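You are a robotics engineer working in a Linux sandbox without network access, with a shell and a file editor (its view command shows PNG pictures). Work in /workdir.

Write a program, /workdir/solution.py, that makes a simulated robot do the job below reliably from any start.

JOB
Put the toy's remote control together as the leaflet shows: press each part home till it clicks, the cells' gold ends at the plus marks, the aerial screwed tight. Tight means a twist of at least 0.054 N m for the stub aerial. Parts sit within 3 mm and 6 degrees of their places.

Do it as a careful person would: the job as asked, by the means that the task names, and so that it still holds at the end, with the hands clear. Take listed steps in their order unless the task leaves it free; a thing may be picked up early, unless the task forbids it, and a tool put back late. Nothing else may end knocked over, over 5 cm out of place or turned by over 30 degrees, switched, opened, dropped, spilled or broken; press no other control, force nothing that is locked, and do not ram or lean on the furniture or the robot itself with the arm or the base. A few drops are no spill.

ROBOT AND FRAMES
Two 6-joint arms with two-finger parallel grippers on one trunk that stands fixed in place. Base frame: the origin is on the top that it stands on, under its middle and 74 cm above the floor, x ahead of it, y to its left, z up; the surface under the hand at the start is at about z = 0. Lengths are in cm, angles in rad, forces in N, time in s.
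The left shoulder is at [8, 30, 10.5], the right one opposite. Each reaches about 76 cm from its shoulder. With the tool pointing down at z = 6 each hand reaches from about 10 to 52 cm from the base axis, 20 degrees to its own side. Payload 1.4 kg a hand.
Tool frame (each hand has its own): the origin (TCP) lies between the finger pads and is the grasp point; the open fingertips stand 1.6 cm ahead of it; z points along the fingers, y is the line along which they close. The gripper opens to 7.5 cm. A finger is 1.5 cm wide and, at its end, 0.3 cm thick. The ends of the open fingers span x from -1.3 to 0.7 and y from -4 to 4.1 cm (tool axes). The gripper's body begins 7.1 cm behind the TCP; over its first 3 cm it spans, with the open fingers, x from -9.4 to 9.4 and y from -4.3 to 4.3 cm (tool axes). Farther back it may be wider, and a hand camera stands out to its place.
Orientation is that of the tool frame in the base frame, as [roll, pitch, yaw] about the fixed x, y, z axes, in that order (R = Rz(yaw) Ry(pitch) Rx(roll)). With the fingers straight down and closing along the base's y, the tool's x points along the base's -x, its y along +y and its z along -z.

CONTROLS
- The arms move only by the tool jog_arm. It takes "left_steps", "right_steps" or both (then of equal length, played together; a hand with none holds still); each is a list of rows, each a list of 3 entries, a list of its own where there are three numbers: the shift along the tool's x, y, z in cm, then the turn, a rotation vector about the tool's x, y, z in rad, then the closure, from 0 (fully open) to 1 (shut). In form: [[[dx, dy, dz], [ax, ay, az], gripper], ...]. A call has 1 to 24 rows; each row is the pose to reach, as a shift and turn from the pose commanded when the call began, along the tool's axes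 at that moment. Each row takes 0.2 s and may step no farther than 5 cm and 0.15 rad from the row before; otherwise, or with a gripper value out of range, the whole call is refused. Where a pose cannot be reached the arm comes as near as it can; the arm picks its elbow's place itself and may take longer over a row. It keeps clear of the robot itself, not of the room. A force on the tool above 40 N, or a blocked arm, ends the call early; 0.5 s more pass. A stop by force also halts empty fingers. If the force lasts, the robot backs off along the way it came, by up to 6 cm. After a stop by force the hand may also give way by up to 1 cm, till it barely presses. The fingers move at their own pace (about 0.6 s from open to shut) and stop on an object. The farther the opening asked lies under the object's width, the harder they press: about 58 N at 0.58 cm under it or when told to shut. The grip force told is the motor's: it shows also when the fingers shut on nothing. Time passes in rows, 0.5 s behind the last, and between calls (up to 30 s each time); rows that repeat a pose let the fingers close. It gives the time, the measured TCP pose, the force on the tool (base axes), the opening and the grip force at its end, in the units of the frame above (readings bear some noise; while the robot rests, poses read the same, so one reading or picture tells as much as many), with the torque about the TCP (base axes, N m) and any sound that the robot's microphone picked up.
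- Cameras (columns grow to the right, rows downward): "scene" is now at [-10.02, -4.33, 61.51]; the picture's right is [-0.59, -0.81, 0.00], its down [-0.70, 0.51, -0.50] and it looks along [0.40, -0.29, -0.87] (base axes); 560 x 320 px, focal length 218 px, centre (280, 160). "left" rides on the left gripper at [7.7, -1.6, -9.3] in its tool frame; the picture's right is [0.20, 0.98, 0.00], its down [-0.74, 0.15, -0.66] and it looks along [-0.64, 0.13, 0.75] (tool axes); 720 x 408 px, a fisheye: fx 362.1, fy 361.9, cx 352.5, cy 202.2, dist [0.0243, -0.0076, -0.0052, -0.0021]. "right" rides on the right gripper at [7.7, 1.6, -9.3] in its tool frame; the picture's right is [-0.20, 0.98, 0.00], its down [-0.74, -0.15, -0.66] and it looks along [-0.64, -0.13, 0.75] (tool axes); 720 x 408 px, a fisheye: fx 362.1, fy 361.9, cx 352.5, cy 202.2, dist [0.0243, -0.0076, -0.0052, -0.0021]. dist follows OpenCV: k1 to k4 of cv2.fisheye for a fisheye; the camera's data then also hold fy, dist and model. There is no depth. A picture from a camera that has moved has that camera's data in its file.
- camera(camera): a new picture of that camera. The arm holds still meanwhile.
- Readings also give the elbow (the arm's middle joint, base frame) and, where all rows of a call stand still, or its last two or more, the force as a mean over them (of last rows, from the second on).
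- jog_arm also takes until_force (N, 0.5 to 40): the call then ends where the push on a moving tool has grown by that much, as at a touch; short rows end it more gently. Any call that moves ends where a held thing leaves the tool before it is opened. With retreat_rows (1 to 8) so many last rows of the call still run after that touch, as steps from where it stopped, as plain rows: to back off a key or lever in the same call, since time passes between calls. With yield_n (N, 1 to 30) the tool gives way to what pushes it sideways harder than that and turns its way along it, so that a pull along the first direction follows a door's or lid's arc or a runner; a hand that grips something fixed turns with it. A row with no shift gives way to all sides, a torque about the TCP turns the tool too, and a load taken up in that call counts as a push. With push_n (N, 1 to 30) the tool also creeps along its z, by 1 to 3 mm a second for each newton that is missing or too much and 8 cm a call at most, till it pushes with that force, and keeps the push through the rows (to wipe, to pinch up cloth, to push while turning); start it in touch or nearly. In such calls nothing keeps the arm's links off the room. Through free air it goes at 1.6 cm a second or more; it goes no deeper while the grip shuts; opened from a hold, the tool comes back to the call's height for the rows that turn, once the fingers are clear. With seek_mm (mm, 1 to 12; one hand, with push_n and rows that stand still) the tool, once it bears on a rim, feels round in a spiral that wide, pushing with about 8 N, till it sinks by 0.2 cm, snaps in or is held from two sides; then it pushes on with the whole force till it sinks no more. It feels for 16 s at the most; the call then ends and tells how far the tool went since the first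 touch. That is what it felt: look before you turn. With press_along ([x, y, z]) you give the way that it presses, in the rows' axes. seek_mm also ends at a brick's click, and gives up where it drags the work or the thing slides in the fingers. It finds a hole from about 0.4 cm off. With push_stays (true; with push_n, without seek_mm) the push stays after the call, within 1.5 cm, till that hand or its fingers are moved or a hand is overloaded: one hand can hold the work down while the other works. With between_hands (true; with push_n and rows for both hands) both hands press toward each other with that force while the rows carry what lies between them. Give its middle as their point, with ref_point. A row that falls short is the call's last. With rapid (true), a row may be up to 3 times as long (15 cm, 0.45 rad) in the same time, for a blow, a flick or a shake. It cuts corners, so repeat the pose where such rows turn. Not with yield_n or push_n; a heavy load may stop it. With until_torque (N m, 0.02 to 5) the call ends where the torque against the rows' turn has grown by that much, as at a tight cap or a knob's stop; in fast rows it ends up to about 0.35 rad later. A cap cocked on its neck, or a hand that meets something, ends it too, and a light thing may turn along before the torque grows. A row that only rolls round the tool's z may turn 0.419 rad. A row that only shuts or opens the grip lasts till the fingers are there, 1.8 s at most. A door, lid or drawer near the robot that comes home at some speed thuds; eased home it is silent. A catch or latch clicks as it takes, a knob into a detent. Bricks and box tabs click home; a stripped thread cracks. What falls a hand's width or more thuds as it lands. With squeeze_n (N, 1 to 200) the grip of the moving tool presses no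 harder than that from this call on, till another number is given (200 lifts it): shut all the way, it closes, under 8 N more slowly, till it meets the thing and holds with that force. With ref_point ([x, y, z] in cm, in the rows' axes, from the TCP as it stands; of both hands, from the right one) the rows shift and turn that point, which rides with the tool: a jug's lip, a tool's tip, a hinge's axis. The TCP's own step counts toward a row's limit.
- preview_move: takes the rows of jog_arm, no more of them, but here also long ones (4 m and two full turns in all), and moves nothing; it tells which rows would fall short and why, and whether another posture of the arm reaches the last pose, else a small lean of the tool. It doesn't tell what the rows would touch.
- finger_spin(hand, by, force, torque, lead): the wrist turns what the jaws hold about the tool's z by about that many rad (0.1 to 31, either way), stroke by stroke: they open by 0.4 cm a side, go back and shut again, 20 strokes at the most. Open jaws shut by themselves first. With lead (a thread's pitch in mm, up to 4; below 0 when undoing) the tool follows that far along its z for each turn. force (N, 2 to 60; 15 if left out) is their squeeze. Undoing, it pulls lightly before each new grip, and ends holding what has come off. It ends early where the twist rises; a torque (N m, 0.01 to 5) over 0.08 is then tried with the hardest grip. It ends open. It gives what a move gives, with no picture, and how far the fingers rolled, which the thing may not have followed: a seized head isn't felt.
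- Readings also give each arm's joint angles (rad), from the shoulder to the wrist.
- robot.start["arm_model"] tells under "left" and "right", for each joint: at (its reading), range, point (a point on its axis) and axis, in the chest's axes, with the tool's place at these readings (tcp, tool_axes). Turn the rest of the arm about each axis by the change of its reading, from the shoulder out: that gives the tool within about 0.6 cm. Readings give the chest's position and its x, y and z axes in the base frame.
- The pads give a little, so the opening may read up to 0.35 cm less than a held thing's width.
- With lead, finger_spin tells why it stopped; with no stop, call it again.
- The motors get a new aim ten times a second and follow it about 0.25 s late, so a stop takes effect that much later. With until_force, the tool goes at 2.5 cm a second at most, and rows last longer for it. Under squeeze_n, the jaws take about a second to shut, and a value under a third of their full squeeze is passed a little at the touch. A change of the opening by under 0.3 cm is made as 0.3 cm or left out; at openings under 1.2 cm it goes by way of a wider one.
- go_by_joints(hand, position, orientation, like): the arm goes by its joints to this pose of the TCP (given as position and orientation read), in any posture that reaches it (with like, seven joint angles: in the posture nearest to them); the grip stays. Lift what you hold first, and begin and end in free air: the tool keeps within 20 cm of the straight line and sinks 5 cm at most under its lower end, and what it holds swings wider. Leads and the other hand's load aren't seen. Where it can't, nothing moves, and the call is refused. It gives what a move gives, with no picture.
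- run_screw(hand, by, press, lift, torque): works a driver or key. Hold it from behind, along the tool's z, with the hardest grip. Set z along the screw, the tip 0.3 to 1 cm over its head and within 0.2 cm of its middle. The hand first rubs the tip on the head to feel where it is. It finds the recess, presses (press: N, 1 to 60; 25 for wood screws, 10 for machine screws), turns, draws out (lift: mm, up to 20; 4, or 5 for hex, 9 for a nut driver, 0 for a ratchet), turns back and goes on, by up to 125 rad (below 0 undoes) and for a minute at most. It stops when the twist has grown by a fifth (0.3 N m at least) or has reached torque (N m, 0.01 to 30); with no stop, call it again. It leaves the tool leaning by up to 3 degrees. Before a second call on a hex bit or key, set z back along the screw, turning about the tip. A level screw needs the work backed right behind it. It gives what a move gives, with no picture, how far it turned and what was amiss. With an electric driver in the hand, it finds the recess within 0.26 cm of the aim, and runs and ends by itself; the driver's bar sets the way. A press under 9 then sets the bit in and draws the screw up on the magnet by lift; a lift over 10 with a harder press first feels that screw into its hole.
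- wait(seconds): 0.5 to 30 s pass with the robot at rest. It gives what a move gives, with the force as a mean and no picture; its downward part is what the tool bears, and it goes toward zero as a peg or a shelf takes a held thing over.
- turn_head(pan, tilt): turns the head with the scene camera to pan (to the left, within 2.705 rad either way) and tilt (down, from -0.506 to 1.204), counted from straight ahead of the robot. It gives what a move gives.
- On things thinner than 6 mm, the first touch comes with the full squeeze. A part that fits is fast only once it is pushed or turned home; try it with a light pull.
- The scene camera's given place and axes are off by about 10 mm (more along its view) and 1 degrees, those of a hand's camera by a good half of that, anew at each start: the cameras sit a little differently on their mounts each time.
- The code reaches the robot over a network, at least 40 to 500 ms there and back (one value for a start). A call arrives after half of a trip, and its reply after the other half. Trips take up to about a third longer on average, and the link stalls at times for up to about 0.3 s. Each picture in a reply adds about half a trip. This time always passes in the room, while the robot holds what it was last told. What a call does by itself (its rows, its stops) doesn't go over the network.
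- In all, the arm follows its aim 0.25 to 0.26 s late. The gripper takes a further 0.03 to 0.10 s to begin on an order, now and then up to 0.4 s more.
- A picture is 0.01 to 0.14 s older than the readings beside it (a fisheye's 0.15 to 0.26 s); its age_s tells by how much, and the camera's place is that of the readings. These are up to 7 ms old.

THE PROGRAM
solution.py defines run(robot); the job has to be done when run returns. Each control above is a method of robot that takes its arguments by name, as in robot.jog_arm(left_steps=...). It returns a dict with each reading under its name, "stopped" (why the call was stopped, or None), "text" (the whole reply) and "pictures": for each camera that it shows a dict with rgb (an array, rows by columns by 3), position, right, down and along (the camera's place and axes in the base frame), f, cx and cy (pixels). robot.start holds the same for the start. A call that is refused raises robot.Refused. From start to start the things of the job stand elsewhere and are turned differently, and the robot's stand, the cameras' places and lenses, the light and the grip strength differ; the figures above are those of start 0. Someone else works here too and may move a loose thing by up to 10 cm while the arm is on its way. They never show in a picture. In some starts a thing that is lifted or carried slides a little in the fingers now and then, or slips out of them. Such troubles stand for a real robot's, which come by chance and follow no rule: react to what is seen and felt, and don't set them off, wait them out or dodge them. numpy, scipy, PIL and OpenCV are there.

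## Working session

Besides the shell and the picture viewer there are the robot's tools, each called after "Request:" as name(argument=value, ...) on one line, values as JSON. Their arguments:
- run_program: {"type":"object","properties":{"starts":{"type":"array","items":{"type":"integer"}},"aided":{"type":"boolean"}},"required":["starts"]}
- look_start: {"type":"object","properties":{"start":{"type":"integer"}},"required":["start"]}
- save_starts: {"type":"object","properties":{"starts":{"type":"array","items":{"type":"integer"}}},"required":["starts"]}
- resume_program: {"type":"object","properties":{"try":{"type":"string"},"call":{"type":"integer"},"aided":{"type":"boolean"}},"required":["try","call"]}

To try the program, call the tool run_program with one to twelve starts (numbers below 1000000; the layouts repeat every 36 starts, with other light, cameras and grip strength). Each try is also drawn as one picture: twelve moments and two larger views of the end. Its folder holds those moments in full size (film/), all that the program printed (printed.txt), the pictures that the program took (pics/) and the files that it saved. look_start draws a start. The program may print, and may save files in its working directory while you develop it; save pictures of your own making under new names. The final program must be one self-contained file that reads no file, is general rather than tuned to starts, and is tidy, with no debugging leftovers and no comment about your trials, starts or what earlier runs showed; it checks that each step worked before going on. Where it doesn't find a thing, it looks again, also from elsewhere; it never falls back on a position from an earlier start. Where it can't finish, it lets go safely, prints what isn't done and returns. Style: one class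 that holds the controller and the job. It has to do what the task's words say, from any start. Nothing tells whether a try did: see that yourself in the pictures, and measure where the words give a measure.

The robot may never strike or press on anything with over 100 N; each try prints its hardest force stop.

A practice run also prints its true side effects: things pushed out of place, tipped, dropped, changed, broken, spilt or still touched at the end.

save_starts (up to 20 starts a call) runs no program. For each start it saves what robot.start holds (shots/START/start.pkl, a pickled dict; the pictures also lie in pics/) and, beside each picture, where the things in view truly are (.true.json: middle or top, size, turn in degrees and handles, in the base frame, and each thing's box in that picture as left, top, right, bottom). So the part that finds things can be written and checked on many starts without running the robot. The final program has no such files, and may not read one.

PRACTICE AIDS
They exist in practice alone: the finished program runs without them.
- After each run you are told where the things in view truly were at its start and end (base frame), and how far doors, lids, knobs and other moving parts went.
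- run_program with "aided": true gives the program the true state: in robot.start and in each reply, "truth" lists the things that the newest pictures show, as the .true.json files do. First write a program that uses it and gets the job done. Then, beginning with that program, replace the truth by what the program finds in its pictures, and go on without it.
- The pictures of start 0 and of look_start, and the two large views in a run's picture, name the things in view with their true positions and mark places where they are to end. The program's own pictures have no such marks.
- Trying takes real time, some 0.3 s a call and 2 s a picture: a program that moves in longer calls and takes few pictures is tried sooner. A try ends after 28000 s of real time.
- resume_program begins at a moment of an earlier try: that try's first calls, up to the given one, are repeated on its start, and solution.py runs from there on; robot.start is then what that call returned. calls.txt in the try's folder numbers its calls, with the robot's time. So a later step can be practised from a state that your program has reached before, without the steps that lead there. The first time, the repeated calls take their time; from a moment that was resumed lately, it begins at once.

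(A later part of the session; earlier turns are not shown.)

```bash
cd /workdir && cat src/h_handle.py
```

```text
    # ------------------------------------------------------------ picking and placing

    def aim(self, arm, point, **view):
        """Points a hand's camera at a spot, with the fingers out of the way; tells whether that could be done."""
        if arm.closure > 0.8 and arm.held is None:
            self.set_opening(arm, 3)
        tool = self.vantage(arm, point, **view)
        if tool is None:
            return False
        try:
            self.travel(arm, tool)
        except RuntimeError:
            return False
        return True

    def touch(self, arm, force=2.5, rows=6):
        """Creeps straight down till the tool bears with that force."""
        self.case.group = None
        for push in (force, force + 1):
            self.jog(arm, [np.zeros(6)] * rows, True, push_n=push, press_along=(-self.tool(arm)[2, :3]).tolist())
            if self.reading[arm.hand + "_ft_force"][2] > 0.8 * force:
                break

    def bear(self, arm, start, end, turn=0.0):
        """Takes the downward force at the fingertips from start to end, and turns them clockwise about the upright.

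        Each joint is aimed as far beyond its place as the force will bend it, so that the push stays straight.
        """
        self.case.group, tool = None, self.tool(arm)
        tips = pose(carry(tool, (0.05, 0, TIP)))
        shares = np.r_[np.linspace(0, 1, max(5, int(turn / 0.125) + 2)), 1, 1]
        turns = np.array([flat(0, 0, 0, -turn * share) for share in shares])
        joints = backward(arm, tips @ turns @ inverse(tips) @ tool)
        joints -= [(start + share * (end - start)) * jacobian(arm, posture, tips[:3, 3])[2] / STIFFNESS
                   for share, posture in zip(shares, joints)]
        poses = forward(arm, joints - arm.bias)
        return self.jog(arm, [offset(poses[0], row) for row in poses[1:]], True)

    def press(self, arm, forces, lowest=-np.inf):
        """Presses harder and harder on what the tool touches, and eases off again.

        It ends at a click, or where the fingertips sink below the lowest height in the case, having slid off.
        """
        load = 0
        for force in forces:
            load = force if self.bear(arm, load, force) else 0
            if self.clicked or not load or self.lowest_tip(arm, self.case.pose) + GIVE * load < lowest:
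                break
        if load:
            self.bear(arm, load, 0)

    def lowest_tip(self, arm, frame=np.eye(4)):
        corners = [(x, side * (self.opening(arm) / 2 + 0.15), TIP) for x in (-0.3, 0.7) for side in (1, -1)]
        return carry(inverse(frame) @ self.tool(arm), corners)[:, 2].min()

    def sight(self, shot, thing):
        """Finds a thing anew, keeping the turn that the plan counts on."""
        before = thing.pose
        if self.locate(shot, thing, anywhere=True) is None:
            raise RuntimeError(f"the {thing.name} is not where it was")
        turn = yaw_of(thing.pose) - yaw_of(before)
        period = thing.kind.period
        self.put(thing, thing.pose @ flat(0, 0, 0, (wrap(turn, period) if period else 0) - turn))

    def pick(self, thing, plan):
        arm, hold = plan.arm, plan.hold
        self.set_opening(arm, plan.opening)
        support = self.support(thing, thing.pose[:2, 3])
        back, feels = not support.raised, hold.feels and support.firm
        self.travel(arm, withdrawn(thing.pose @ plan.approach, thing.kind.lift, back))
        planned = thing.pose
        for height in (2.2, 0.2 if feels else 0.0):
            shot = self.snap(arm)
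            self.sight(shot, thing)
            if np.linalg.norm(offset(planned, thing.pose) * (1, 1, 0, 0, 0, 6)) > 2.5:
                raise RuntimeError(f"the {thing.name} has been moved")
            self.move(arm, withdrawn(thing.pose @ plan.approach, height, back), within=0.15)
        if feels:
            self.touch(arm)
            shot.floor = self.lowest_tip(arm) - hold.ground
            self.trace("floor", shot.floor - thing.pose[2, 3])
            if shot.floor > thing.pose[2, 3] + 1.1:
                raise RuntimeError(f"the fingers met something beside the {thing.name}")
            self.sight(shot, thing)
            self.move(arm, thing.pose @ plan.approach, within=0.15)
        thing.handled = True
        self.grip(arm, GRIP)
        in_tool = inverse(self.tool(arm)) @ thing.pose
        self.trace("hold", offset(inverse(hold.tool), in_tool))
        if abs(arm.span - hold.width + 0.1) > min(0.35, hold.width / 2):
            raise RuntimeError(f"the grip on the {thing.name} failed")
        ideal = inverse(hold.tool)
        slip = np.r_[(in_tool - ideal)[:3, 3], rotvec(in_tool[:3, :3] @ ideal[:3, :3].T)] * (1, 0, 1, 0, 1, 0)
        arm.held, thing.holder, thing.group = thing, arm.hand, None
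        thing.in_tool = thing.anchor = pose(ideal[:3, 3] + slip[:3], rotation(slip[3:]) @ ideal[:3, :3])
        self.clicked = False
        if thing.astray and self.sticks(arm):
            self.leave_stuck(arm)
            raise RuntimeError(f"the {thing.name} sticks in the case")
        thing.astray = False
        self.rise(arm, 4.5, back)

    def sticks(self, arm):
        """Pulls lightly at the part in the fingers; if the case comes along, lowers both again."""
        start = self.tool(arm)
        spot = carry(inverse(self.case.pose) @ start, arm.held.in_tool[:3, 3])
        if arm.held is self.case or self.beyond(self.case, carry(self.case.pose, spot)) > 0 or spot[2] > 4.5:
            return False
        self.move(arm, shifted(start, 1.3 * EZ), within=0.2)
        shot = self.masked(self.snap(arm), self.case)
        along, behind = inverse(start @ arm.mount) @ self.case.pose, inverse(shot.camera) @ self.case.pose
        fits = [self.rate(shot, self.case, T, belief(T, [0.5] * 3 + [0.08] * 3), (10, 6, 4, 2.5, 1.5))
                for T in (along, behind)]
        best = max(fits, key=lambda result: result.quality)
        gone = carry(inverse(best.pose) @ along, spot)[2] - spot[2]
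        self.trace("pull", (round(gone, 2), [round(result.quality, 2) for result in fits]))
        if best.quality < 0.45 or gone > 0.6:
            return False
        self.move(arm, start, within=0.4)
        return True

    def leave_stuck(self, arm):
        part = arm.held
        self.let_go(arm, 0.45)
        part.seated, part.stuck = inverse(self.case.pose) @ part.pose, True
        reshape(part, upright(part.name))

    def set_down(self, arm, goal):
        """Sets the part in the fingers on the table."""
        part = arm.held
        tool = goal @ inverse(part.in_tool)
        self.travel(arm, shifted(tool, 4.5 * EZ))
        self.move(arm, shifted(tool, 0.7 * EZ))
        self.touch(arm)
        self.let_go(arm, 1.2)
        self.rise(arm, part.kind.lift)

    def check_held(self, shot, carried):
        """Measures how the part sits in the fingers; one that has been carried may have slid.

        A long part fits well even then, so it is sought more widely for as long as it stands out from the case. A true
        slide shows as a shift in the picture; a fit that differs in depth alone is a false one.
        """
        part = shot.arm.held
        result = self.measure_held(shot)
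        long, high = part.kind.high[0] > 2, self.height(shot.arm, np.eye(4)) > 4.5
        if long and high or (long or carried) and result.merit < 1.2:
            wider = self.measure_held(shot, True)
            sight, slide = unit(result.pose[:3, 3]), (wider.pose - result.pose)[:3, 3]
            shows = abs(sight @ slide) < 1.5 * np.linalg.norm(np.cross(sight, slide)) + 0.2
            if shows and wider.merit > result.merit + 0.15 and wider.quality > 0.55:
                result, part.anchor = wider, shot.arm.mount @ wider.pose
        part.in_tool = shot.arm.mount @ result.pose

    def compare(self, arm, seat, carried=False):
        """How far the part in the fingers is from a pose in the case's frame, by one picture of both."""
        shot = self.snap(arm)
        if self.locate(shot, self.case, anywhere=True) is None:
            raise RuntimeError("the case is not where it was")
        self.check_held(shot, carried)
        miss = offset(self.case.pose @ seat, self.tool(arm) @ arm.held.in_tool)
        self.trace("miss", miss)
        return miss

    def stroke(self, arm, goal, lift=1.6):
        """Lifts the tool and lowers it to the goal. The joints' friction acts alike in every stroke, so it cancels."""
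        start = self.tool(arm)
        top = pose((*goal[:2, 3], max(goal[2, 3] + lift, start[2, 3])), goal[:3, :3])
        raised = pose((*start[:2, 3], top[2, 3]), start[:3, :3])
        poses = np.vstack([[start], glide(start, raised, 2), glide(raised, top, 3), glide(top, goal, 6), [goal]])
        joints = backward(arm, poses)
        if leeway(arm, joints).min() < -0.01:
            raise RuntimeError("a pose is out of reach")
        poses = forward(arm, joints - arm.bias)
        self.jog(arm, [offset(poses[0], row) for row in poses[1:]], True)

    def steer(self, arm, seat, tolerance, tries):
        """Brings the part in the fingers to a pose in the case's frame."""
        for _ in range(tries):
            (self.move if tolerance > 0.3 else self.stroke)(arm, self.case.pose @ seat @ inverse(arm.held.in_tool))
            if self.off_by(arm.held, self.compare(arm, seat, True)) < tolerance:
                return

    def off_by(self, part, miss):
        return np.hypot(miss[0], abs(miss[1]) + part.kind.high[0] * abs(miss[5]))

    def learn_depth(self, arm, excess):
        """The part bore on something that much earlier than expected: it lies farther along the line of sight."""
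        part = arm.held
        sight = part.in_tool[:3, 3] - arm.mount[:3, 3]
        part.in_tool = part.anchor = shifted(part.in_tool, sight * excess / -(self.tool(arm)[2, :3] @ sight))

    def height(self, arm, seat):
        """How far the part in the fingers is above its seat, by the last picture and the readings since."""
        return offset(self.case.pose @ seat, self.tool(arm) @ arm.held.in_tool)[2]

    def approach(self, arm, place, seat):
        """Brings the part in the fingers to just above its place."""
        above = shifted(seat, (0, 1.5 * (place.name == "face cover"), 4.5))
        for _ in range(3):
            self.travel(arm, self.case.pose @ above @ inverse(arm.held.in_tool))
            if np.linalg.norm(self.compare(arm, above, True)[:2]) < 2:
                break
        self.steer(arm, shifted(seat, (place.rim + 1.4) * EZ), 0.5, 3)
        self.steer(arm, shifted(seat, (place.rim + 0.35) * EZ), 0.12, 3)

    def tap(self, arm, seat, shift):
        """Sets the part in the fingers lightly on the case, that far from its seat, and tells where it has landed."""
        self.stroke(arm, self.case.pose @ seat @ pose(shift) @ inverse(arm.held.in_tool))
        self.touch(arm, 3.5)
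        return self.compare(arm, seat)

    def insert(self, arm, place, seat):
        """Taps the part on its place till it sinks onto its pins, and presses it.

        The picture tells little of a small part's depth; its landings beside the pins do. A part that lands on the
        same spot wherever it is aimed is led there by its pins.
        """
        part, small = arm.held, arm.held.kind.high[0] < 2
        spots = lattice(np.eye(3), (0.4, 0.4, 0), (16, 16, 0))
        odds = (1 + (spots ** 2).sum(1) / 0.15 ** 2) ** -2.5
        if place.spot is None:
            beside = 0.45 * part.in_tool[1, :3] * (1, 1, 0) + (place.rim - 0.2) * EZ
            self.learn_depth(arm, np.clip(self.tap(arm, seat, beside)[2] - place.rim, -0.3, 0.6))
        level, taps, doubted = place.rim - 0.2, [], not small
        while len(taps) < 12:
            aim = spots[(np.exp(-((spots[:, None] - spots) ** 2).sum(2) / 0.1 ** 2) @ odds).argmax()]
            miss = self.tap(arm, seat, aim + min(level, place.rim) * EZ)
            level = miss[2]
            taps.append((aim[:2], miss[:2]))
            aims, landings = np.linalg.norm(np.ptp(taps[-4:], axis=0), axis=1)
            if len(taps) > 3 and aims > 0.2 and landings < 0.1:
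                self.learn_depth(arm, level - place.entered + 0.15)
                level = place.entered - 0.15
            if not self.clicked and (level < place.entered or np.linalg.norm(miss[:2] - aim[:2]) < 0.1):
                self.press(arm, place.pushes[:1 if len(taps) < 4 or np.linalg.norm(miss[:2]) > 0.15 else 3])
                if not self.clicked and self.height(arm, seat) < place.entered:
                    self.press(arm, place.pushes[1:])
                    if self.sticks(arm) if part.name == "aerial" else doubted or place.spot is None:
                        return
                    doubted = True
                if not self.clicked and part.name != "aerial":
                    level = self.compare(arm, seat)[2]
            if self.clicked:
                return
            for spot, share in ((miss, 0.75), (aim, 0.3)):
                odds *= 1 - share * np.exp(-(((spots[:, :2] - spot[:2]) ** 2).sum(1) / 0.11 ** 2) ** 2)
            if small:
                excess = np.clip(0.7 * (level - place.rim), -0.1 - 0.25 * (level < place.entered), 0.3)
                self.learn_depth(arm, excess)
                level -= excess
        raise RuntimeError(f"the {part.name} does not go onto its pins")

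    def lay_on(self, arm, place, seat):
        """Lays the battery cover over its pins; the face cover beside it keeps the fingers from going deeper."""
        for tries in range(9):
            miss = self.tap(arm, seat, (0, -0.03, place.rim) @ seat[:3, :3])
            if miss[2] < place.rim + 0.15 + 0.03 * tries and self.off_by(arm.held, miss) < 0.08 + 0.02 * tries:
                return
        raise RuntimeError("the battery cover does not go onto its pins")

    def clear_rim(self, arm):
        """Lifts the fingertips over the case's rim, since they would jam in it if they opened there."""
        lack = RIM + 0.25 - self.lowest_tip(arm, self.case.pose)
        if lack > 0.1:
            self.move(arm, shifted(self.tool(arm), lack * EZ), within=0.1)

    def let_go(self, arm, extra=0.7):
        part = arm.held
        self.put(part, self.tool(arm) @ part.in_tool)
        opening = min(self.opening(arm) + extra, 7.5)
        for _ in range(3):
            if self.set_opening(arm, opening) and self.opening(arm) > opening - 0.3:
                break
        arm.held = part.holder = part.group = None

    # ------------------------------------------------------------ working with shut fingertips

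    def hover(self, tools, extra, skip, gap=0.0):
        """Brings the fingertips over the handiest of some tool poses in the case's frame; gives the arm and pose."""
        costs = np.add([self.awkwardness(arm, self.case.pose @ tools, gap, skip) for arm in self.arms.values()], extra)
        if not np.isfinite(np.min(costs)):
            raise RuntimeError("no hand gets there")
        hand, way = np.unravel_index(np.argmin(costs), np.shape(costs))
        arm = self.arms[HANDS[hand]]
        self.set_opening(arm, gap)
        self.travel(arm, shifted(self.case.pose @ tools[way], 4.5 * EZ))
        self.sight(self.snap(arm), self.case)
        self.move(arm, shifted(self.case.pose @ tools[way], 2.2 * EZ))
        return arm, tools[way]

    def push_home(self, place, skip):
        """Presses a part that lies on its place."""
        yaws = np.add.outer((0, PI), (0, 0.2, -0.2)).ravel() if place.gap else ROUND
        ways = np.array([(yaw, pitch) for yaw in yaws for pitch in (0, 0.15, -0.15, 0.35, -0.35)])
        tools = np.array([flat(*place.spot) @ poke(*way) for way in ways])
        arm, tool = self.hover(tools, abs(np.sin(ways)) @ (2, 5), skip, place.gap)
        for tries in range(6):
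            self.stroke(arm, shifted(self.case.pose @ tool, 0.9 * EZ), 1.2)
            self.sight(self.snap(arm), self.case)
            miss = offset(self.case.pose @ tool, self.tool(arm))
            self.trace("tips", miss)
            if np.linalg.norm(miss[:2]) < 0.12 + 0.02 * tries:
                break
        self.touch(arm)
        self.press(arm, PUSHES, place.spot[2] - 0.3)
        self.rise(arm, 4.5)

    def shove(self, spot, heading, skip):
        """Sweeps the fingertips level up to a spot of the remote's outline, which pushes in what stands out there."""
        ways = np.array([(yaw, back, side) for yaw in (PI, PI / 2, -PI / 2) for back in (0, 0.2, 0.4, 0.6)
                         for side in (0, 0.25, -0.25, 0.5, -0.5)])
        tools = np.array([flat(*spot, heading) @ pose(-1.6 * EX, -back * EY) @ pose(turn=side * EX) @ poke(yaw, 0)
                          for yaw, back, side in ways])
        ahead = rotation(heading * EZ)[:, 0]
        ends = [self.awkwardness(arm, self.case.pose @ shifted(tools, 1.85 * ahead), 0.0, skip)
                for arm in self.arms.values()]
        arm, tool = self.hover(tools, ends + abs(ways[:, 1:]).sum(1), skip)
        self.sight(self.snap(arm), self.case)
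        self.move(arm, self.case.pose @ tool, within=0.15)
        self.case.group = None
        self.move(arm, self.case.pose @ shifted(tool, 1.85 * ahead), 0.3)
        self.move(arm, self.case.pose @ shifted(tool, 0.5 * ahead), within=0.6)
        self.rise(arm, 4.5)

    def square_up(self, skip):
        """Pushes the battery cover flush with the face cover's ends and side, so that it drops onto its pins.

        A side that no hand gets to is left out.
        """
        for spot, heading in (((7.5, -0.8, 2.05), PI), ((-7.5, -0.8, 2.05), 0), ((0, -3.1, 2.05), PI / 2)):
            try:
                self.shove(spot, heading, skip)
            except RuntimeError as trouble:
                self.trace("left out", trouble)
                self.free_hands()

    # ------------------------------------------------------------ the aerial's thread

    def on_stud(self, yaw):
        """The tool with its fingertips around the aerial's foot; at yaw 0 they flare away from the knob beside it."""
        return self.case.pose @ flat(STUD, BOARD_ROW) @ grasp(0, 3.4, yaw)

    def sweep(self, arm):
        """The first and the last yaw of the longest clockwise stroke that the arm can make on the aerial."""
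        yaws = np.arange(1.8, -1.9, -0.2)
        costs = self.awkwardness(arm, np.array([self.on_stud(yaw) for yaw in yaws]), 2.0, self.remote(), 1.5)
        spans = [(yaws[a], yaws[b]) for a in range(len(yaws)) for b in range(a, min(a + 13, len(yaws)))
                 if (costs[a:b + 1] < 1.3).all()]
        return max(spans, key=lambda span: span[0] - span[1] - 0.002 * abs(sum(span)), default=(yaws[0], yaws[0]))

    def regrip(self, arm):
        """Takes the aerial's foot anew, at the beginning of a stroke."""
        yaw = self.sweep(arm)[0]
        self.set_opening(arm, 2.0)
        self.move(arm, pose((*self.tool(arm)[:2, 3], self.on_stud(yaw)[2, 3] + 1.2), self.tool(arm)[:3, :3]), within=1)
        self.move(arm, shifted(self.on_stud(yaw), 1.2 * EZ), within=0.3)
        self.sight(self.snap(arm), self.case)
        self.move(arm, self.on_stud(yaw), within=0.15)
        self.grip(arm, GRIP)
        if abs(self.opening(arm) - 1.28) > 0.25:
            raise RuntimeError("the fingers missed the aerial")

    def twist(self, arm):
        return np.mean([self.call("wait", seconds=0.5)[arm.hand + "_torque"][2] for _ in range(8)])

    def run_down(self, arm):
        """Turns the aerial down its thread in long strokes till near the end, and reads the twist that this takes."""
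        thread = self.thread
        while thread.left > 0.1:
            start, case = yaw_of(self.tool(arm)), yaw_of(self.case.pose)
            span = -yaw_of(inverse(self.on_stud(self.sweep(arm)[1])) @ self.tool(arm))
            self.bear(arm, 0, 10)
            self.bear(arm, 10, 10, min(max(span, 0.4), 2.4, thread.left + 0.1))
            turn = wrap(start - yaw_of(self.tool(arm)))
            thread.left -= turn
            if thread.left < 6 or not thread.twists:
                thread.twists.append(self.twist(arm))
            self.bear(arm, 10, 0)
            self.regrip(arm)
            dragged = wrap(case - yaw_of(self.case.pose))
            thread.left = thread.left + dragged if dragged < 0.5 * turn + 0.1 else 0
        self.trace("free", np.round(thread.twists, 3))

    def screw_tight(self, arm):
        """Turns the aerial in short steps till it is tight, and gives the twist beyond that of the free thread.

        The hand bears down meanwhile, which keeps the case from turning along.
        """
        most, case = 0, yaw_of(self.case.pose)
        for _ in range(12):
            span = -yaw_of(inverse(self.on_stud(self.sweep(arm)[1])) @ self.tool(arm))
            self.bear(arm, 0, 19)
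            for _ in range(int(np.clip(span / 0.12, 3, 6))):
                self.bear(arm, 19, 19, 0.12)
                most = max(most, self.twist(arm) - np.median(self.thread.twists))
                self.trace("twist", round(most, 3))
                if most > 1.5 * TIGHT:
                    break
            self.bear(arm, 19, 0)
            if most > 1.5 * TIGHT:
                break
            self.regrip(arm)
            if wrap(case - yaw_of(self.case.pose)) > 0.3:
                break
        return most
```

```bash
cd /workdir && cat src/j_job.py src/b_parts.py
```

```text
    # ------------------------------------------------------------ the job

    def station_costs(self, poses):
        """How awkward the work would be with the case at each of the poses."""
        spots = [(x, y, 2.0, yaw) for x, y in ((4.1, BOARD_ROW), (-4.1, BOARD_ROW), (2.8, CELL_ROW), (-2.8, CELL_ROW))
                 for yaw in (0, PI)]
        spots += [(STUD, BOARD_ROW, 3.4, yaw) for yaw in np.arange(-1.8, 1.9, 0.45)]
        tools = (poses[:, None] @ np.array([flat(x, y) @ grasp(0, z, yaw) for x, y, z, yaw in spots])).reshape(-1, 4, 4)
        costs = np.array([self.awkwardness(arm, tools, 2.5, self.remote()).reshape(len(poses), -1)
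                          for arm in self.arms.values()])
        parts = np.minimum(costs[..., 0:8:2], costs[..., 1:8:2])
        turning = (costs[..., 8:] < 1.3).sum(2).max(0)
        return (np.minimum(parts.min(0), 6).sum(1) + 0.3 * np.minimum(parts.max(0), 3).sum(1)
                + 0.6 * np.maximum(6 - turning, 0) ** 1.5)

    def settle_case(self, patience):
        """Moves the case to where both hands can work on it, unless it lies about as well where it is."""
        self.find(self.case)
        spots = []
        for poses in self.free_spots(self.case):
            if len(spots) < 9 and all(np.linalg.norm(poses[0][:2, 3] - other[0][:2, 3]) > 3.5 for other in spots):
                spots.append(poses)
        poses = np.vstack([self.case.pose[None]] + spots)
        costs = self.station_costs(poses)
        self.trace("station", (costs[0], costs.min(), poses[costs.argmin()][:2, 3], yaw_of(poses[costs.argmin()])))
        if costs[0] > costs.min() + patience:
            better = costs < costs.min() + patience / 2
            plan = self.fetch(self.case, poses[better], self.remote(), extra=2 * costs[better])
            self.set_down(plan.arm, poses[better][plan.goal])
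            self.find(self.case)

    def seats(self, place):
        """The poses in which a part may sit on a place; a cell's gold end belongs at the plus mark."""
        if place.name != "cell":
            yaws = np.arange(0, 2 * PI - 0.01, KINDS[place.name].period or PI / 6)
            return [place.pose @ flat(0, 0, 0, yaw) for yaw in yaws]
        plus = self.plus[int(place.pose[0, 3] < 0)]
        if abs(plus) < 0.3:
            raise RuntimeError("the plus mark can't be made out")
        return [place.pose @ flat(0, 0, 0, PI * (plus < 0))]

    def demands(self, place):
        """The goals for a part that is to go on a place, what lies in the fingers' way, and how tool poses suit."""
        sweeps = {hand: self.sweep(arm) for hand, arm in self.arms.items() if place.name == "aerial"}

        def suits(arm, tools):
            yaws = np.arctan2(*-(inverse(self.case.pose) @ tools)[:, 1::-1, 0].T)
            if sweeps:
                first, last = sweeps[arm.hand]
                return abs(yaws - first) + 3 * (2.4 - first + last)
            blind = (place.name == "face cover") & ((inverse(self.case.pose) @ tools @ arm.mount)[:, 1, 3] > BOARD_ROW)
            return np.where(place.free | (abs(np.sin(yaws)) < 0.3), 6.0 * blind, np.inf)

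        tilt = pose(place.pose[:3, 3], place.tilt * EX) @ pose(-place.pose[:3, 3])
        return Rec(tilt=tilt, goals=self.case.pose @ tilt @ self.seats(place), suits=suits,
                   skip=[t for t in self.remote() if t.name != "aerial"])

    def stand_up(self, part, demands):
        """Tips a part that lies on its side over the edge of its foot till it falls upright."""
        standing = new_thing(upright(part.name))
        onward = self.place_costs(standing, demands.goals, demands.skip, demands.suits).min(0)
        onward += [hold.cost for hold in GRASPS[standing.name]]
        spots = []
        for poses in self.free_spots(part, part.pose[:2, 3])[:1] + self.free_spots(part):
            if len(spots) < 5 and all(np.linalg.norm(poses[0][:2, 3] - other[0][:2, 3]) > 5 for other in spots):
                spots.append(poses)
        poses, ways = np.vstack(spots), len(part.kind.tipped)
        further = (self.place_costs(standing, poses, [part]) + onward).min((1, 2))
        goals = (poses[:, None] @ part.kind.tipped).reshape(-1, 4, 4)
        plan = self.fetch(part, goals, extra=np.repeat(np.minimum(further, 5), ways))
        self.set_down(plan.arm, goals[plan.goal])
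        reshape(part, standing.name)
        part.pose = poses[plan.goal // ways]
        self.find(part)
        if part.name != standing.name:
            raise RuntimeError(f"the {standing.name} has fallen over again")

    def bring(self, part, place):
        """Takes a part to its place and puts it on its pins."""
        self.find(part)
        demands = self.demands(place)
        if part.name != place.name:
            self.stand_up(part, demands)
        plan = self.fetch(part, demands.goals, demands.skip, demands.suits)
        arm, seat = plan.arm, self.seats(place)[plan.goal]
        part.in_tool = part.anchor = part.in_tool @ inverse(demands.tilt @ seat) @ seat
        self.approach(arm, place, seat)
        (self.lay_on if place.entered is None else self.insert)(arm, place, seat)
        if part.name == "aerial":
            arm.held = part.holder = None
            part.seated = seat
            return
        if part.name == "cell":
            self.clear_rim(arm)
        self.let_go(arm, 0.45 if place.pose[1, 3] < 0 else 0.7)
        part.fast = self.clicked
        part.seated = seat if part.fast or place.spot is None else shifted(seat, 0.4 * EZ)
        self.rise(arm, 4.5)
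        self.sight(self.snap(arm), self.case)

    def sits(self, part, seat):
        """Tells whether a picture shows the part in its seat."""
        shot = self.snap(self.busy)
        self.sight(shot, self.case)
        T = inverse(shot.camera) @ self.case.pose @ seat
        prior = belief(T, (0.1, 0.1, 0.05, 0.02, 0.02, 0.02))
        found = self.rate(shot, part, T, prior, (10, 6, 4, 2.5, 1.5), self.remote_in(shot))
        self.trace("seat", (part.name, round(found.quality, 2), round(found.score, 2), offset(T, found.pose)))
        return found.merit > 0.9 and np.linalg.norm(offset(T, found.pose)[:2]) < 0.25

    def fasten(self, part, place):
        """Makes a part that lies on its place sit home; if it won't, it is taken for loose again."""
        seat = max(self.seats(place), key=lambda seat: np.sum(seat[:3, :3] * part.seated[:3, :3]))
        skip = [t for t in self.remote() if t is part or t.name not in ("aerial", "knob", "switch")]
        if place.spot is not None and not self.clicked:
            if place.entered is None and part.pushes % 3:
                self.square_up(skip)
            self.push_home(place, skip)
        part.fast = self.clicked or part.stuck or place.spot is None and self.sits(part, seat)
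        if part.fast:
            part.seated = seat
            return
        part.pushes += 1
        if part.pushes % (3 if place.entered is None else 2) == 0:
            self.tumble(part)
        raise RuntimeError(f"the {part.name} does not sit home")

    def tighten(self, part, place):
        """Screws down the aerial, which sits on its stud."""
        if self.thread is None:
            self.thread = Rec(left=THREAD - 0.6, twists=[])
            part.seated, part.fast = shifted(place.pose, -0.2 * EZ), True
            self.put(self.case, self.case.pose)
        arm = self.busy
        if arm.closure < 1:
            arm = max(self.arms.values(), key=lambda a: np.subtract(*self.sweep(a)))
            over = [within_reach(arm, shifted(self.on_stud(self.sweep(arm)[0]), height * EZ)) for height in (8.5, 4)]
            self.set_opening(arm, 3.2)
            self.travel(arm, over[0])
            self.sight(self.snap(arm), self.case)
            self.move(arm, over[1])
            self.regrip(arm)
        self.run_down(arm)
        part.seated[2, 3] = 2.63
        twist = self.screw_tight(arm)
        self.set_opening(arm, 2.0)
        self.rise(arm, 2)
        self.set_opening(arm, 3.2)
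        self.rise(arm, 7)
        if twist < 1.2 * TIGHT:
            raise RuntimeError("the aerial is not tight")

    def fit_part(self, place):
        part = next((t for t in self.things if t.place is place), None)
        if part is None:
            spare = [t for t in self.things if t.place is None and upright(t.name) == place.name]
            part = min(spare, key=lambda t: np.inf if t.pose is None else self.beyond(self.case, t.pose[:2, 3]))
            part.place = place
        if part.seated is None:
            if self.shunned:
                self.tumble(part)
            if len(self.shunned) in (4, 8) and part.pose is not None and self.beyond(self.case, part.pose[:2, 3]) > 2:
                self.settle_case(0.5)
            self.bring(part, place)
        if part.name == "aerial":
            self.tighten(part, place)
        elif not part.fast:
            self.fasten(part, place)

    def free_hands(self):
        """Puts down what a hand still holds, and lifts the hands."""
        for arm in self.arms.values():
            part = arm.held
            if part is not None and self.empty(arm):
                self.let_go(arm, 2.5)
                self.put(part, flat(*part.pose[:2, 3], part.kind.stand, yaw_of(part.pose)))
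                part.trust = 0.0
            elif part is not None and self.sticks(arm):
                self.leave_stuck(arm)
            elif part is not None:
                self.rise(arm, 3)
                self.put_aside(arm)
            elif 0.2 < self.opening(arm) and arm.closure == 1:
                self.set_opening(arm, self.opening(arm) + 0.7)
            if self.tool(arm)[2, 3] < 12:
                self.rise(arm, 13 - self.tool(arm)[2, 3])

    def put_aside(self, arm):
        part = arm.held
        for poses in self.free_spots(part, self.tool(arm)[:2, 3])[::3]:
            costs = self.awkwardness(arm, poses @ inverse(part.in_tool), self.opening(arm) + 1.2, [part])
            if costs.min() < 2:
                return self.set_down(arm, poses[costs.argmin()])
        raise RuntimeError(f"there is no room for the {part.name}")

    def attempt(self, step, *arguments):
        """Does a step; where it goes wrong, frees the hands, looks for the case again and begins anew."""
        self.shunned = []
        for failures in range(12):
            try:
                if failures:
                    self.free_hands()
                    if self.tuned():
                        self.find(self.case)
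                return step(*arguments)
            except TROUBLES as trouble:
                self.trace("TROUBLE", trouble)
                self.shunned.append((self.busy.hand, self.tool(self.busy)))
                last = trouble
        raise last

    def stand_back(self):
        """Ends with empty, lifted hands. A part that can't be put aside is lowered and let go where it is."""
        for in_place in (False, False, True):
            try:
                for arm in self.arms.values():
                    if in_place and arm.held is not None:
                        self.touch(arm, rows=24)
                        self.let_go(arm)
                return self.free_hands()
            except TROUBLES as trouble:
                last = trouble
        print(f"The hands are not clear because {last}.")

    def work(self):
        done = 0
        try:
            for arm in self.arms.values():
                self.attempt(self.calibrate_camera, arm)
            self.attempt(self.survey)
            self.attempt(self.take_stock)
            self.attempt(self.settle_case, 1.5)
            for place in PLACES:
                self.attempt(self.fit_part, place)
                done += 1
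        except TROUBLES as trouble:
            print(f"Stopped because {trouble}. Not done: " + ", ".join(place.name for place in PLACES[done:]))
        self.stand_back()


def run(robot):
    Assembler(robot).work()


# ---------------------------------------------------------------- the parts

TABLE, NAVY, PALE, DARK, RED, ORANGE, SKY, GREEN, GOLD, STEEL = range(10)

# Each colour against the table's: brightness, red over green, blue over green (as logs), spread of the hue.
TONES = [(TABLE, 0.05, 0.0, 0.0, 0.05), (TABLE, -0.3, 0.0, 0.0, 0.05), (TABLE, -0.65, -0.03, -0.02, 0.05),
         (NAVY, -0.6, 0.1, 0.54, 0.1), (NAVY, -1.0, -0.02, 0.48, 0.11), (NAVY, -1.55, -0.03, 0.62, 0.15),
         (PALE, 0.4, 0.33, 0.12, 0.07), (PALE, 0.0, 0.29, 0.1, 0.07), (PALE, -0.3, 0.26, 0.08, 0.06),
         (DARK, -0.85, 0.3, 0.13, 0.08), (DARK, -1.3, 0.17, 0.07, 0.1), (DARK, -1.9, 0.3, 0.0, 0.16),
         (RED, -0.55, 1.45, 0.0, 0.2), (RED, -0.9, 1.2, 0.02, 0.18),
         (ORANGE, -0.2, 0.96, -0.59, 0.15), (ORANGE, -0.8, 0.79, -0.46, 0.15), (ORANGE, -1.3, 0.8, -0.4, 0.15),
         (SKY, -0.13, -0.45, 0.49, 0.14), (SKY, -0.7, -0.6, 0.42, 0.14),
         (GREEN, -0.62, -0.6, -0.33, 0.1), (GREEN, -1.1, -0.62, -0.32, 0.1),
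         (GREEN, -0.62, -0.27, -0.17, 0.07), (GREEN, -1.0, -0.33, -0.2, 0.07),
         (GOLD, -0.25, 0.47, -0.9, 0.2), (GOLD, -0.7, 0.25, -0.8, 0.2), (GOLD, 0.2, 0.45, -0.5, 0.12)]

BOARD_ROW, CELL_ROW, STUD = 1.15, -1.905, 6.86
RIM, CELL_RADIUS, REST_TOP = 1.15, 0.69, 0.6
TIP, TIP_X, GIVE = 1.6, 0.16, 0.027


def disc(x, y, radius, z, tag=DARK):
    return rod(x, y, radius, z, z + 0.005, tag)


def case_solids():
    solids = [block(0, 0, 14.9, 6.1, 0, 0.25, NAVY), block(0, -0.74, 14, 0.24, 0, RIM, NAVY),
              rod(0, BOARD_ROW, 0.29, 0.25, 1.17, NAVY), rod(STUD, BOARD_ROW, 0.19, RIM, 3.38, PALE),
              rod(-STUD, BOARD_ROW, 0.2, RIM, 1.62, NAVY)]
    for side in (1, -1):
        solids += [block(side * 6.865, 0, 1.27, 6.2, 0, RIM, NAVY), block(0, side * 2.982, 12.46, 0.236, 0, RIM, NAVY),
                   rod(side * 5.62, BOARD_ROW, 0.4, 0.25, 1.17, NAVY),
                   rod(side * 5.62, BOARD_ROW, 0.18, 1.17, 1.7, NAVY),
                   rod(side * STUD, CELL_ROW, 0.2, RIM, 1.62, NAVY),
                   block(side * 2.81, CELL_ROW, 3.04, 1.24, 0.25, 0.26, PALE)]
        for x in (1.0, 4.62):
            solids.append(block(side * x, CELL_ROW, 0.42, 2.0, 0.25, 0.63, NAVY))
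            solids += [block(side * x, CELL_ROW + y, 0.42, 0.25, 0.25, RIM, NAVY) for y in (0.875, -0.875)]
    for x in (-5.61, 0, 5.61):
        tab = block(x, CELL_ROW, 0.54, 1.0, 0.25, 1.58, NAVY)
        solids += [tab, loft(tab.high, block(x, CELL_ROW, 0.08, 1.0, 0, 1.74, PALE).high, PALE)]
    return solids


def board_solids():
    """The sides of the can and of the pins mirror the board, so only their tops show pale."""
    solids = [block(0, 0, 12.2, 2.9, 0, 0.16, GREEN), block(1.9, 0, 1.62, 1.79, 0.16, 1.07, GREEN),
              block(1.9, 0, 1.62, 1.79, 1.07, 1.08, PALE), rod(0, 0, 0.2, 0.16, 0.63, DARK)]
    for side in (1, -1):
        pins = [(-1.9, side * 0.7)] + [(side * 4.1 + x, y) for x in (0.5, -0.5) for y in (0.5, -0.5)]
        solids += [disc(side * 5.6, 0, 0.19, 0.16)] + [disc(x, y, 0.125, 0.7, PALE) for x, y in pins]
    return solids


def switch_solids(upper_face):
    """Bare metal looks pale or dark as the light falls; only a face that is turned up is always pale."""
    return [upper_face, block(0, 0, 2, 2, 0, 0.9, STEEL), rod(0, 0, 0.51, 0.9, 1.21, DARK, 0.23),
            rod(0, 0, 0.2, 1.21, 2.66, STEEL)]


def face_solids():
    solids = [block(0, 0, 15, 3.8, 0, 1.44, ORANGE), disc(6.83, 0, 0.27, 1.44)]
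    solids += [disc(x, 0, 0.62, 1.44) for x in (-4.1, 0, 4.1)]
    for side in (1, -1):
        arrow = side * np.array([(1.51, 0), (1.02, 0.26), (1.02, -0.26)])
        solids += [prism(arrow + (4.1, 0), 1.44, 1.445, DARK), prism(arrow[:, ::-1] - (4.1, 0), 1.44, 1.445, DARK)]
    return solids


def aerial_solids():
    return [rod(0, 0, 0.666, 0, 1.34, DARK), rod(0, 0, 0.666, 1.34, 1.89, DARK, 0.35),
            rod(0, 0, 0.317, 1.89, 6.48, DARK, 0.228), rod(0, 0, 0.224, 6.48, 6.58, RED, 0.324),
            rod(0, 0, 0.324, 6.58, 6.95, RED), rod(0, 0, 0.324, 6.95, 7.2, RED, 0.18)]


def cell_solids():
    return moved(pose(turn=PI / 2 * EY), [rod(0, 0, 0.68, -2.5, 0.86, GREEN), rod(0, 0, 0.695, 0.86, 2.5, GOLD)])


def finger_solids(opening):
    """Both fingers in the tool's frame; each ring is z, the far x, the inner y and the outer y."""
    rings = [(1.44, -0.4, -0.02, 0.275), (-1.21, -2.87, 0.08, 0.74), (-6.16, -6.7, 0.39, 2.8)]
    solids = []
    for side in (1, -1):
        loops = [[(x, side * (opening / 2 + y), z)
                  for x, y in ((0.72, inner), (0.72, outer), (far, outer), (far, inner))]
                 for z, far, inner, outer in rings]
        solids += [loft(a, b, DARK) for a, b in zip(loops, loops[1:])]
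    return solids


def kind(solids, colours, period=2 * PI, stand=0.0):
    """A kind of part: it looks the same after a turn by period (0: any), and stand is its z when on the table."""
    low, high = bounds(solids)
    return Rec(solids=solids, colours=colours, period=period, stand=stand, low=low, high=high, middle=(low + high) / 2,
               lift=max(4.5, high[2] + 1))


KINDS = {
    "case": kind(case_solids(), [NAVY, ORANGE]),
    "rest": kind([block(0, 0, 16, 12.4, REST_TOP - 0.02, REST_TOP, PALE)], [PALE], PI),
    "board": kind(board_solids(), [GREEN]),
    "switch": kind(switch_solids(block(0, 0, 2, 2, 0.9, 0.902, PALE)), [PALE], PI / 2),
    "button": kind([rod(0, 0, 0.815, 0, 0.54, RED), rod(0, 0, 0.58, 0.54, 1.58, RED),
                    rod(0, 0, 0.58, 1.58, 1.8, RED, 0.46)], [RED], 0),
    "module": kind([block(0, 0, 1.3, 2.6, 0, 0.87, SKY)], [SKY], PI),
    "face cover": kind(face_solids(), [ORANGE]),
    "knob": kind([rod(0, 0, 0.75, 0, 0.97, DARK), rod(0, 0, 0.75, 0.97, 1.17, STEEL, 0.61)], [DARK], 0),
    "aerial": kind(aerial_solids(), [DARK], 0),
    "cell": kind(cell_solids(), [GREEN, GOLD], stand=CELL_RADIUS),
    "battery cover": kind([block(0, 0, 15, 2.35, 0, 1.19, NAVY)], [NAVY], PI),
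}
KINDS["case"].high[2] = 1.75
SURE = 1.05
LARGE = ["case", "rest", "face cover", "battery cover"]
SMALL = ["board", "aerial", "module", "button"] + 2 * ["cell", "lying switch", "knob"]


def new_thing(name):
    """A thing with its pose in the base frame, in_tool while a hand holds it and seated once it is put in the case.

    It is fast when it is known to sit home, and stuck when a light pull did not free it. One that has tumbled may lie
    in any way; if it has been handled, even astray, on top of something else. Sightings of one group show it at one
    and the same spot, and trust rates the best of these.
    """
    return Rec(name=name, kind=KINDS[name], pose=None, trust=0.0, group=None, holder=None, in_tool=None, anchor=None,
               place=None, seated=None, fast=False, stuck=False, handled=False, tumbled=False, astray=False, pushes=0)


def upright(name):
    return name.replace("lying ", "").replace("propped ", "")


def reshape(thing, name, astray=False):
    thing.name, thing.kind, thing.astray = name, KINDS[name], astray


def grasp(x, tip, yaw, pitch=0.0):
    """The tool in a part's frame, with its fingertips at that x and height; at yaw 0 it closes along the part's y."""
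    turn = rotation(yaw * EZ) @ rotation(pitch * EY) @ DOWN
    return pose((x, 0, tip + 0.45 * abs(np.sin(pitch))), turn) @ pose((-0.05, 0, -TIP))


def poke(yaw, pitch):
    """The tool with the lowest part of its fingertips at the origin."""
    return pose(turn=rotation(yaw * EZ) @ rotation(pitch * EY) @ DOWN) @ pose((0.5 * np.sign(pitch) - TIP_X, 0, -TIP))


def grasps(width, spots, tip, yaws=(0, PI), pitches=(0, -0.2, 0.2, -0.4, 0.4, -0.6, 0.6), ground=0.0, spare=1.6):
    """Ways to hold a part; spots are x and cost, ground is the height of what lies under the open fingertips."""
    return [Rec(tool=grasp(x, tip, yaw, pitch), width=width, cost=cost + 3 * abs(pitch), ground=ground, spare=spare,
                feels=True) for x, cost in spots for yaw in yaws for pitch in pitches]


def slanted(hold, slant, opening):
    """A hold leant sideways, so that one fingertip stands that much higher than the other."""
    tips = pose(carry(hold.tool, (0.05, 0, TIP)))
    lift = max(0, hold.ground + 0.05 + 0.6 * abs(slant) - tips[2, 3])
    lean = pose(turn=slant / opening * np.cross(EZ, hold.tool[:3, 1]))
    return shifted(tips @ lean @ inverse(tips) @ hold.tool, lift * EZ)


ROUND = np.arange(12) * PI / 6
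GRASPS = {
    "case": grasps(6.2, [(0, 0), (2.5, 0.5), (-2.5, 0.5)], 0.3),
    "board": grasps(1.79, [(1.9, 0)], 0.4, ground=0.16, spare=0.75),
    "switch": grasps(2.0, [(0, 0)], 0.28, ROUND[::3]),
    "button": grasps(1.16, [(0, 0)], 0.9, ROUND),
    "module": grasps(2.6, [(0, 0)], 0.28),
    "face cover": grasps(3.8, [(0, 0)], 0.7),
    "knob": grasps(1.5, [(0, 0)], 0.3, ROUND),
    "aerial": grasps(1.36, [(0, 0)], 0.5, ROUND, (0,)),
    "cell": grasps(1.38, [(0, 0), (1.2, 0.8), (-1.2, 0.8)], -0.2, ground=-CELL_RADIUS),
    "battery cover": grasps(2.35, [(-3, 0)], 0.8, (0,)) + grasps(2.35, [(3, 0)], 0.8, (PI,)),
}


def add_lying(name, roll, spot, width, tip, foot, leans, solids=None):
    """Adds the kind and the holds of a part that has rolled over about its x, onto its side or its tip.

    It is held at the height spot of its own, with the fingertips that high over the table. Set down on the edge of its
    foot at one of the leans, it falls upright.
    """
    solids, rolled = solids or KINDS[upright(name)].solids, pose(turn=roll * EX)
    low, high = bounds(moved(rolled, solids))
    lying = shifted(rolled, (0, -(low[1] + high[1]) / 2, -low[2]))
    form = KINDS[name] = kind(moved(lying, solids), KINDS[upright(name)].colours)
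    form.tipped = [pose(-foot * EY, lean * EX) @ pose(foot * EY) @ inverse(lying) for lean in leans]
    across = flat(0, carry(lying, spot * EZ)[1], 0, -PI / 2)
    GRASPS[name] = [Rec(tool=across @ grasp(0, tip, yaw, lean * np.cos(yaw)), width=width, ground=0.0,
                        cost=abs(lean - 0.6) / 2 + 9 * (lean > 0.6) * (lean - 0.6), spare=1.6, feels=tip < 0.4)
                    for yaw in (0, PI) for lean in (0.7, 0.6, 0.5, 0.4, 0.2, 0, -0.2, -0.4, -0.6)]


SWITCH_ON_SIDE = switch_solids(block(0, 1.001, 2, 0.002, 0, 0.9, PALE))
add_lying("lying switch", PI / 2, 0.5, 2.0, 0.4, 1.0, (0.37, 0.55), SWITCH_ON_SIDE)
add_lying("propped switch", PI / 2 + 0.43, 0.5, 2.0, 0.4, 1.0, (0.37, 0.55), SWITCH_ON_SIDE)
add_lying("lying knob", PI / 2, 0.55, 1.5, 0.25, 0.75, (0.37, 0.55))
add_lying("lying button", PI / 2 + 0.22, 1.2, 1.16, 0.15, 0.815, (0.37, 0.55))
add_lying("lying aerial", PI / 2 + 0.06, 4.6, 0.53, 0.05, 0.666, (0.04,))

PUSHES = (8, 12, 17, 22, 27, 31)
GRIP, THREAD, TIGHT = 55, 8 * PI, 0.054


def place(name, x, y, z, rim, entered, spot=None, gap=0.0, pushes=PUSHES, free=False, tilt=0.0):
    """A part's place in the case.

    Beside its pins it comes to rest rim above it; below entered it is on them. It takes the pushes while it is held.
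    Once it is let go, fingertips that are gap apart press it at spot; a part with no such spot does not click. Unless
    it is free, the fingers close across the case, leaning by tilt.
    """
    return Rec(name=name, pose=flat(x, y, z), rim=rim, entered=entered, pushes=pushes, free=free, tilt=tilt, gap=gap,
               spot=None if spot is None else np.add((x, y, z), spot))


PLACES = [place("board", 0, BOARD_ROW, 1.2, 0.57, 0.35, (1.9, 0, 1.08)),
          *[place("switch", x, BOARD_ROW, 1.36, 0.54, 0.33, (0, 0, 0.9), 1.3) for x in (4.1, -4.1)],
          place("button", 0, BOARD_ROW, 1.36, 0.5, 0.25, pushes=(8,)),
          place("module", -1.9, BOARD_ROW, 1.36, 0.54, 0.33, (0, 0, 0.87), 1.3),
          place("face cover", 0, 1.18, 1.2, 2.2, 0.35, (-1.7, 0, 1.44), 1.3),
          *[place("knob", x, BOARD_ROW, 3.26, 0.8, 0.45, (0, 0, 1.17), free=True) for x in (4.1, -4.1)],
          place("aerial", STUD, BOARD_ROW, 3.0, 0.4, 0.2, pushes=(8,), free=True),
          *[place("cell", x, CELL_ROW, 1.36, 1.0, 0.78, (0, 0, 0.6), 0.7, (), tilt=0.15) for x in (2.81, -2.81)],
          place("battery cover", 0, -1.92, 1.2, 0.7, None, (0, 0, 1.19), pushes=())]
```

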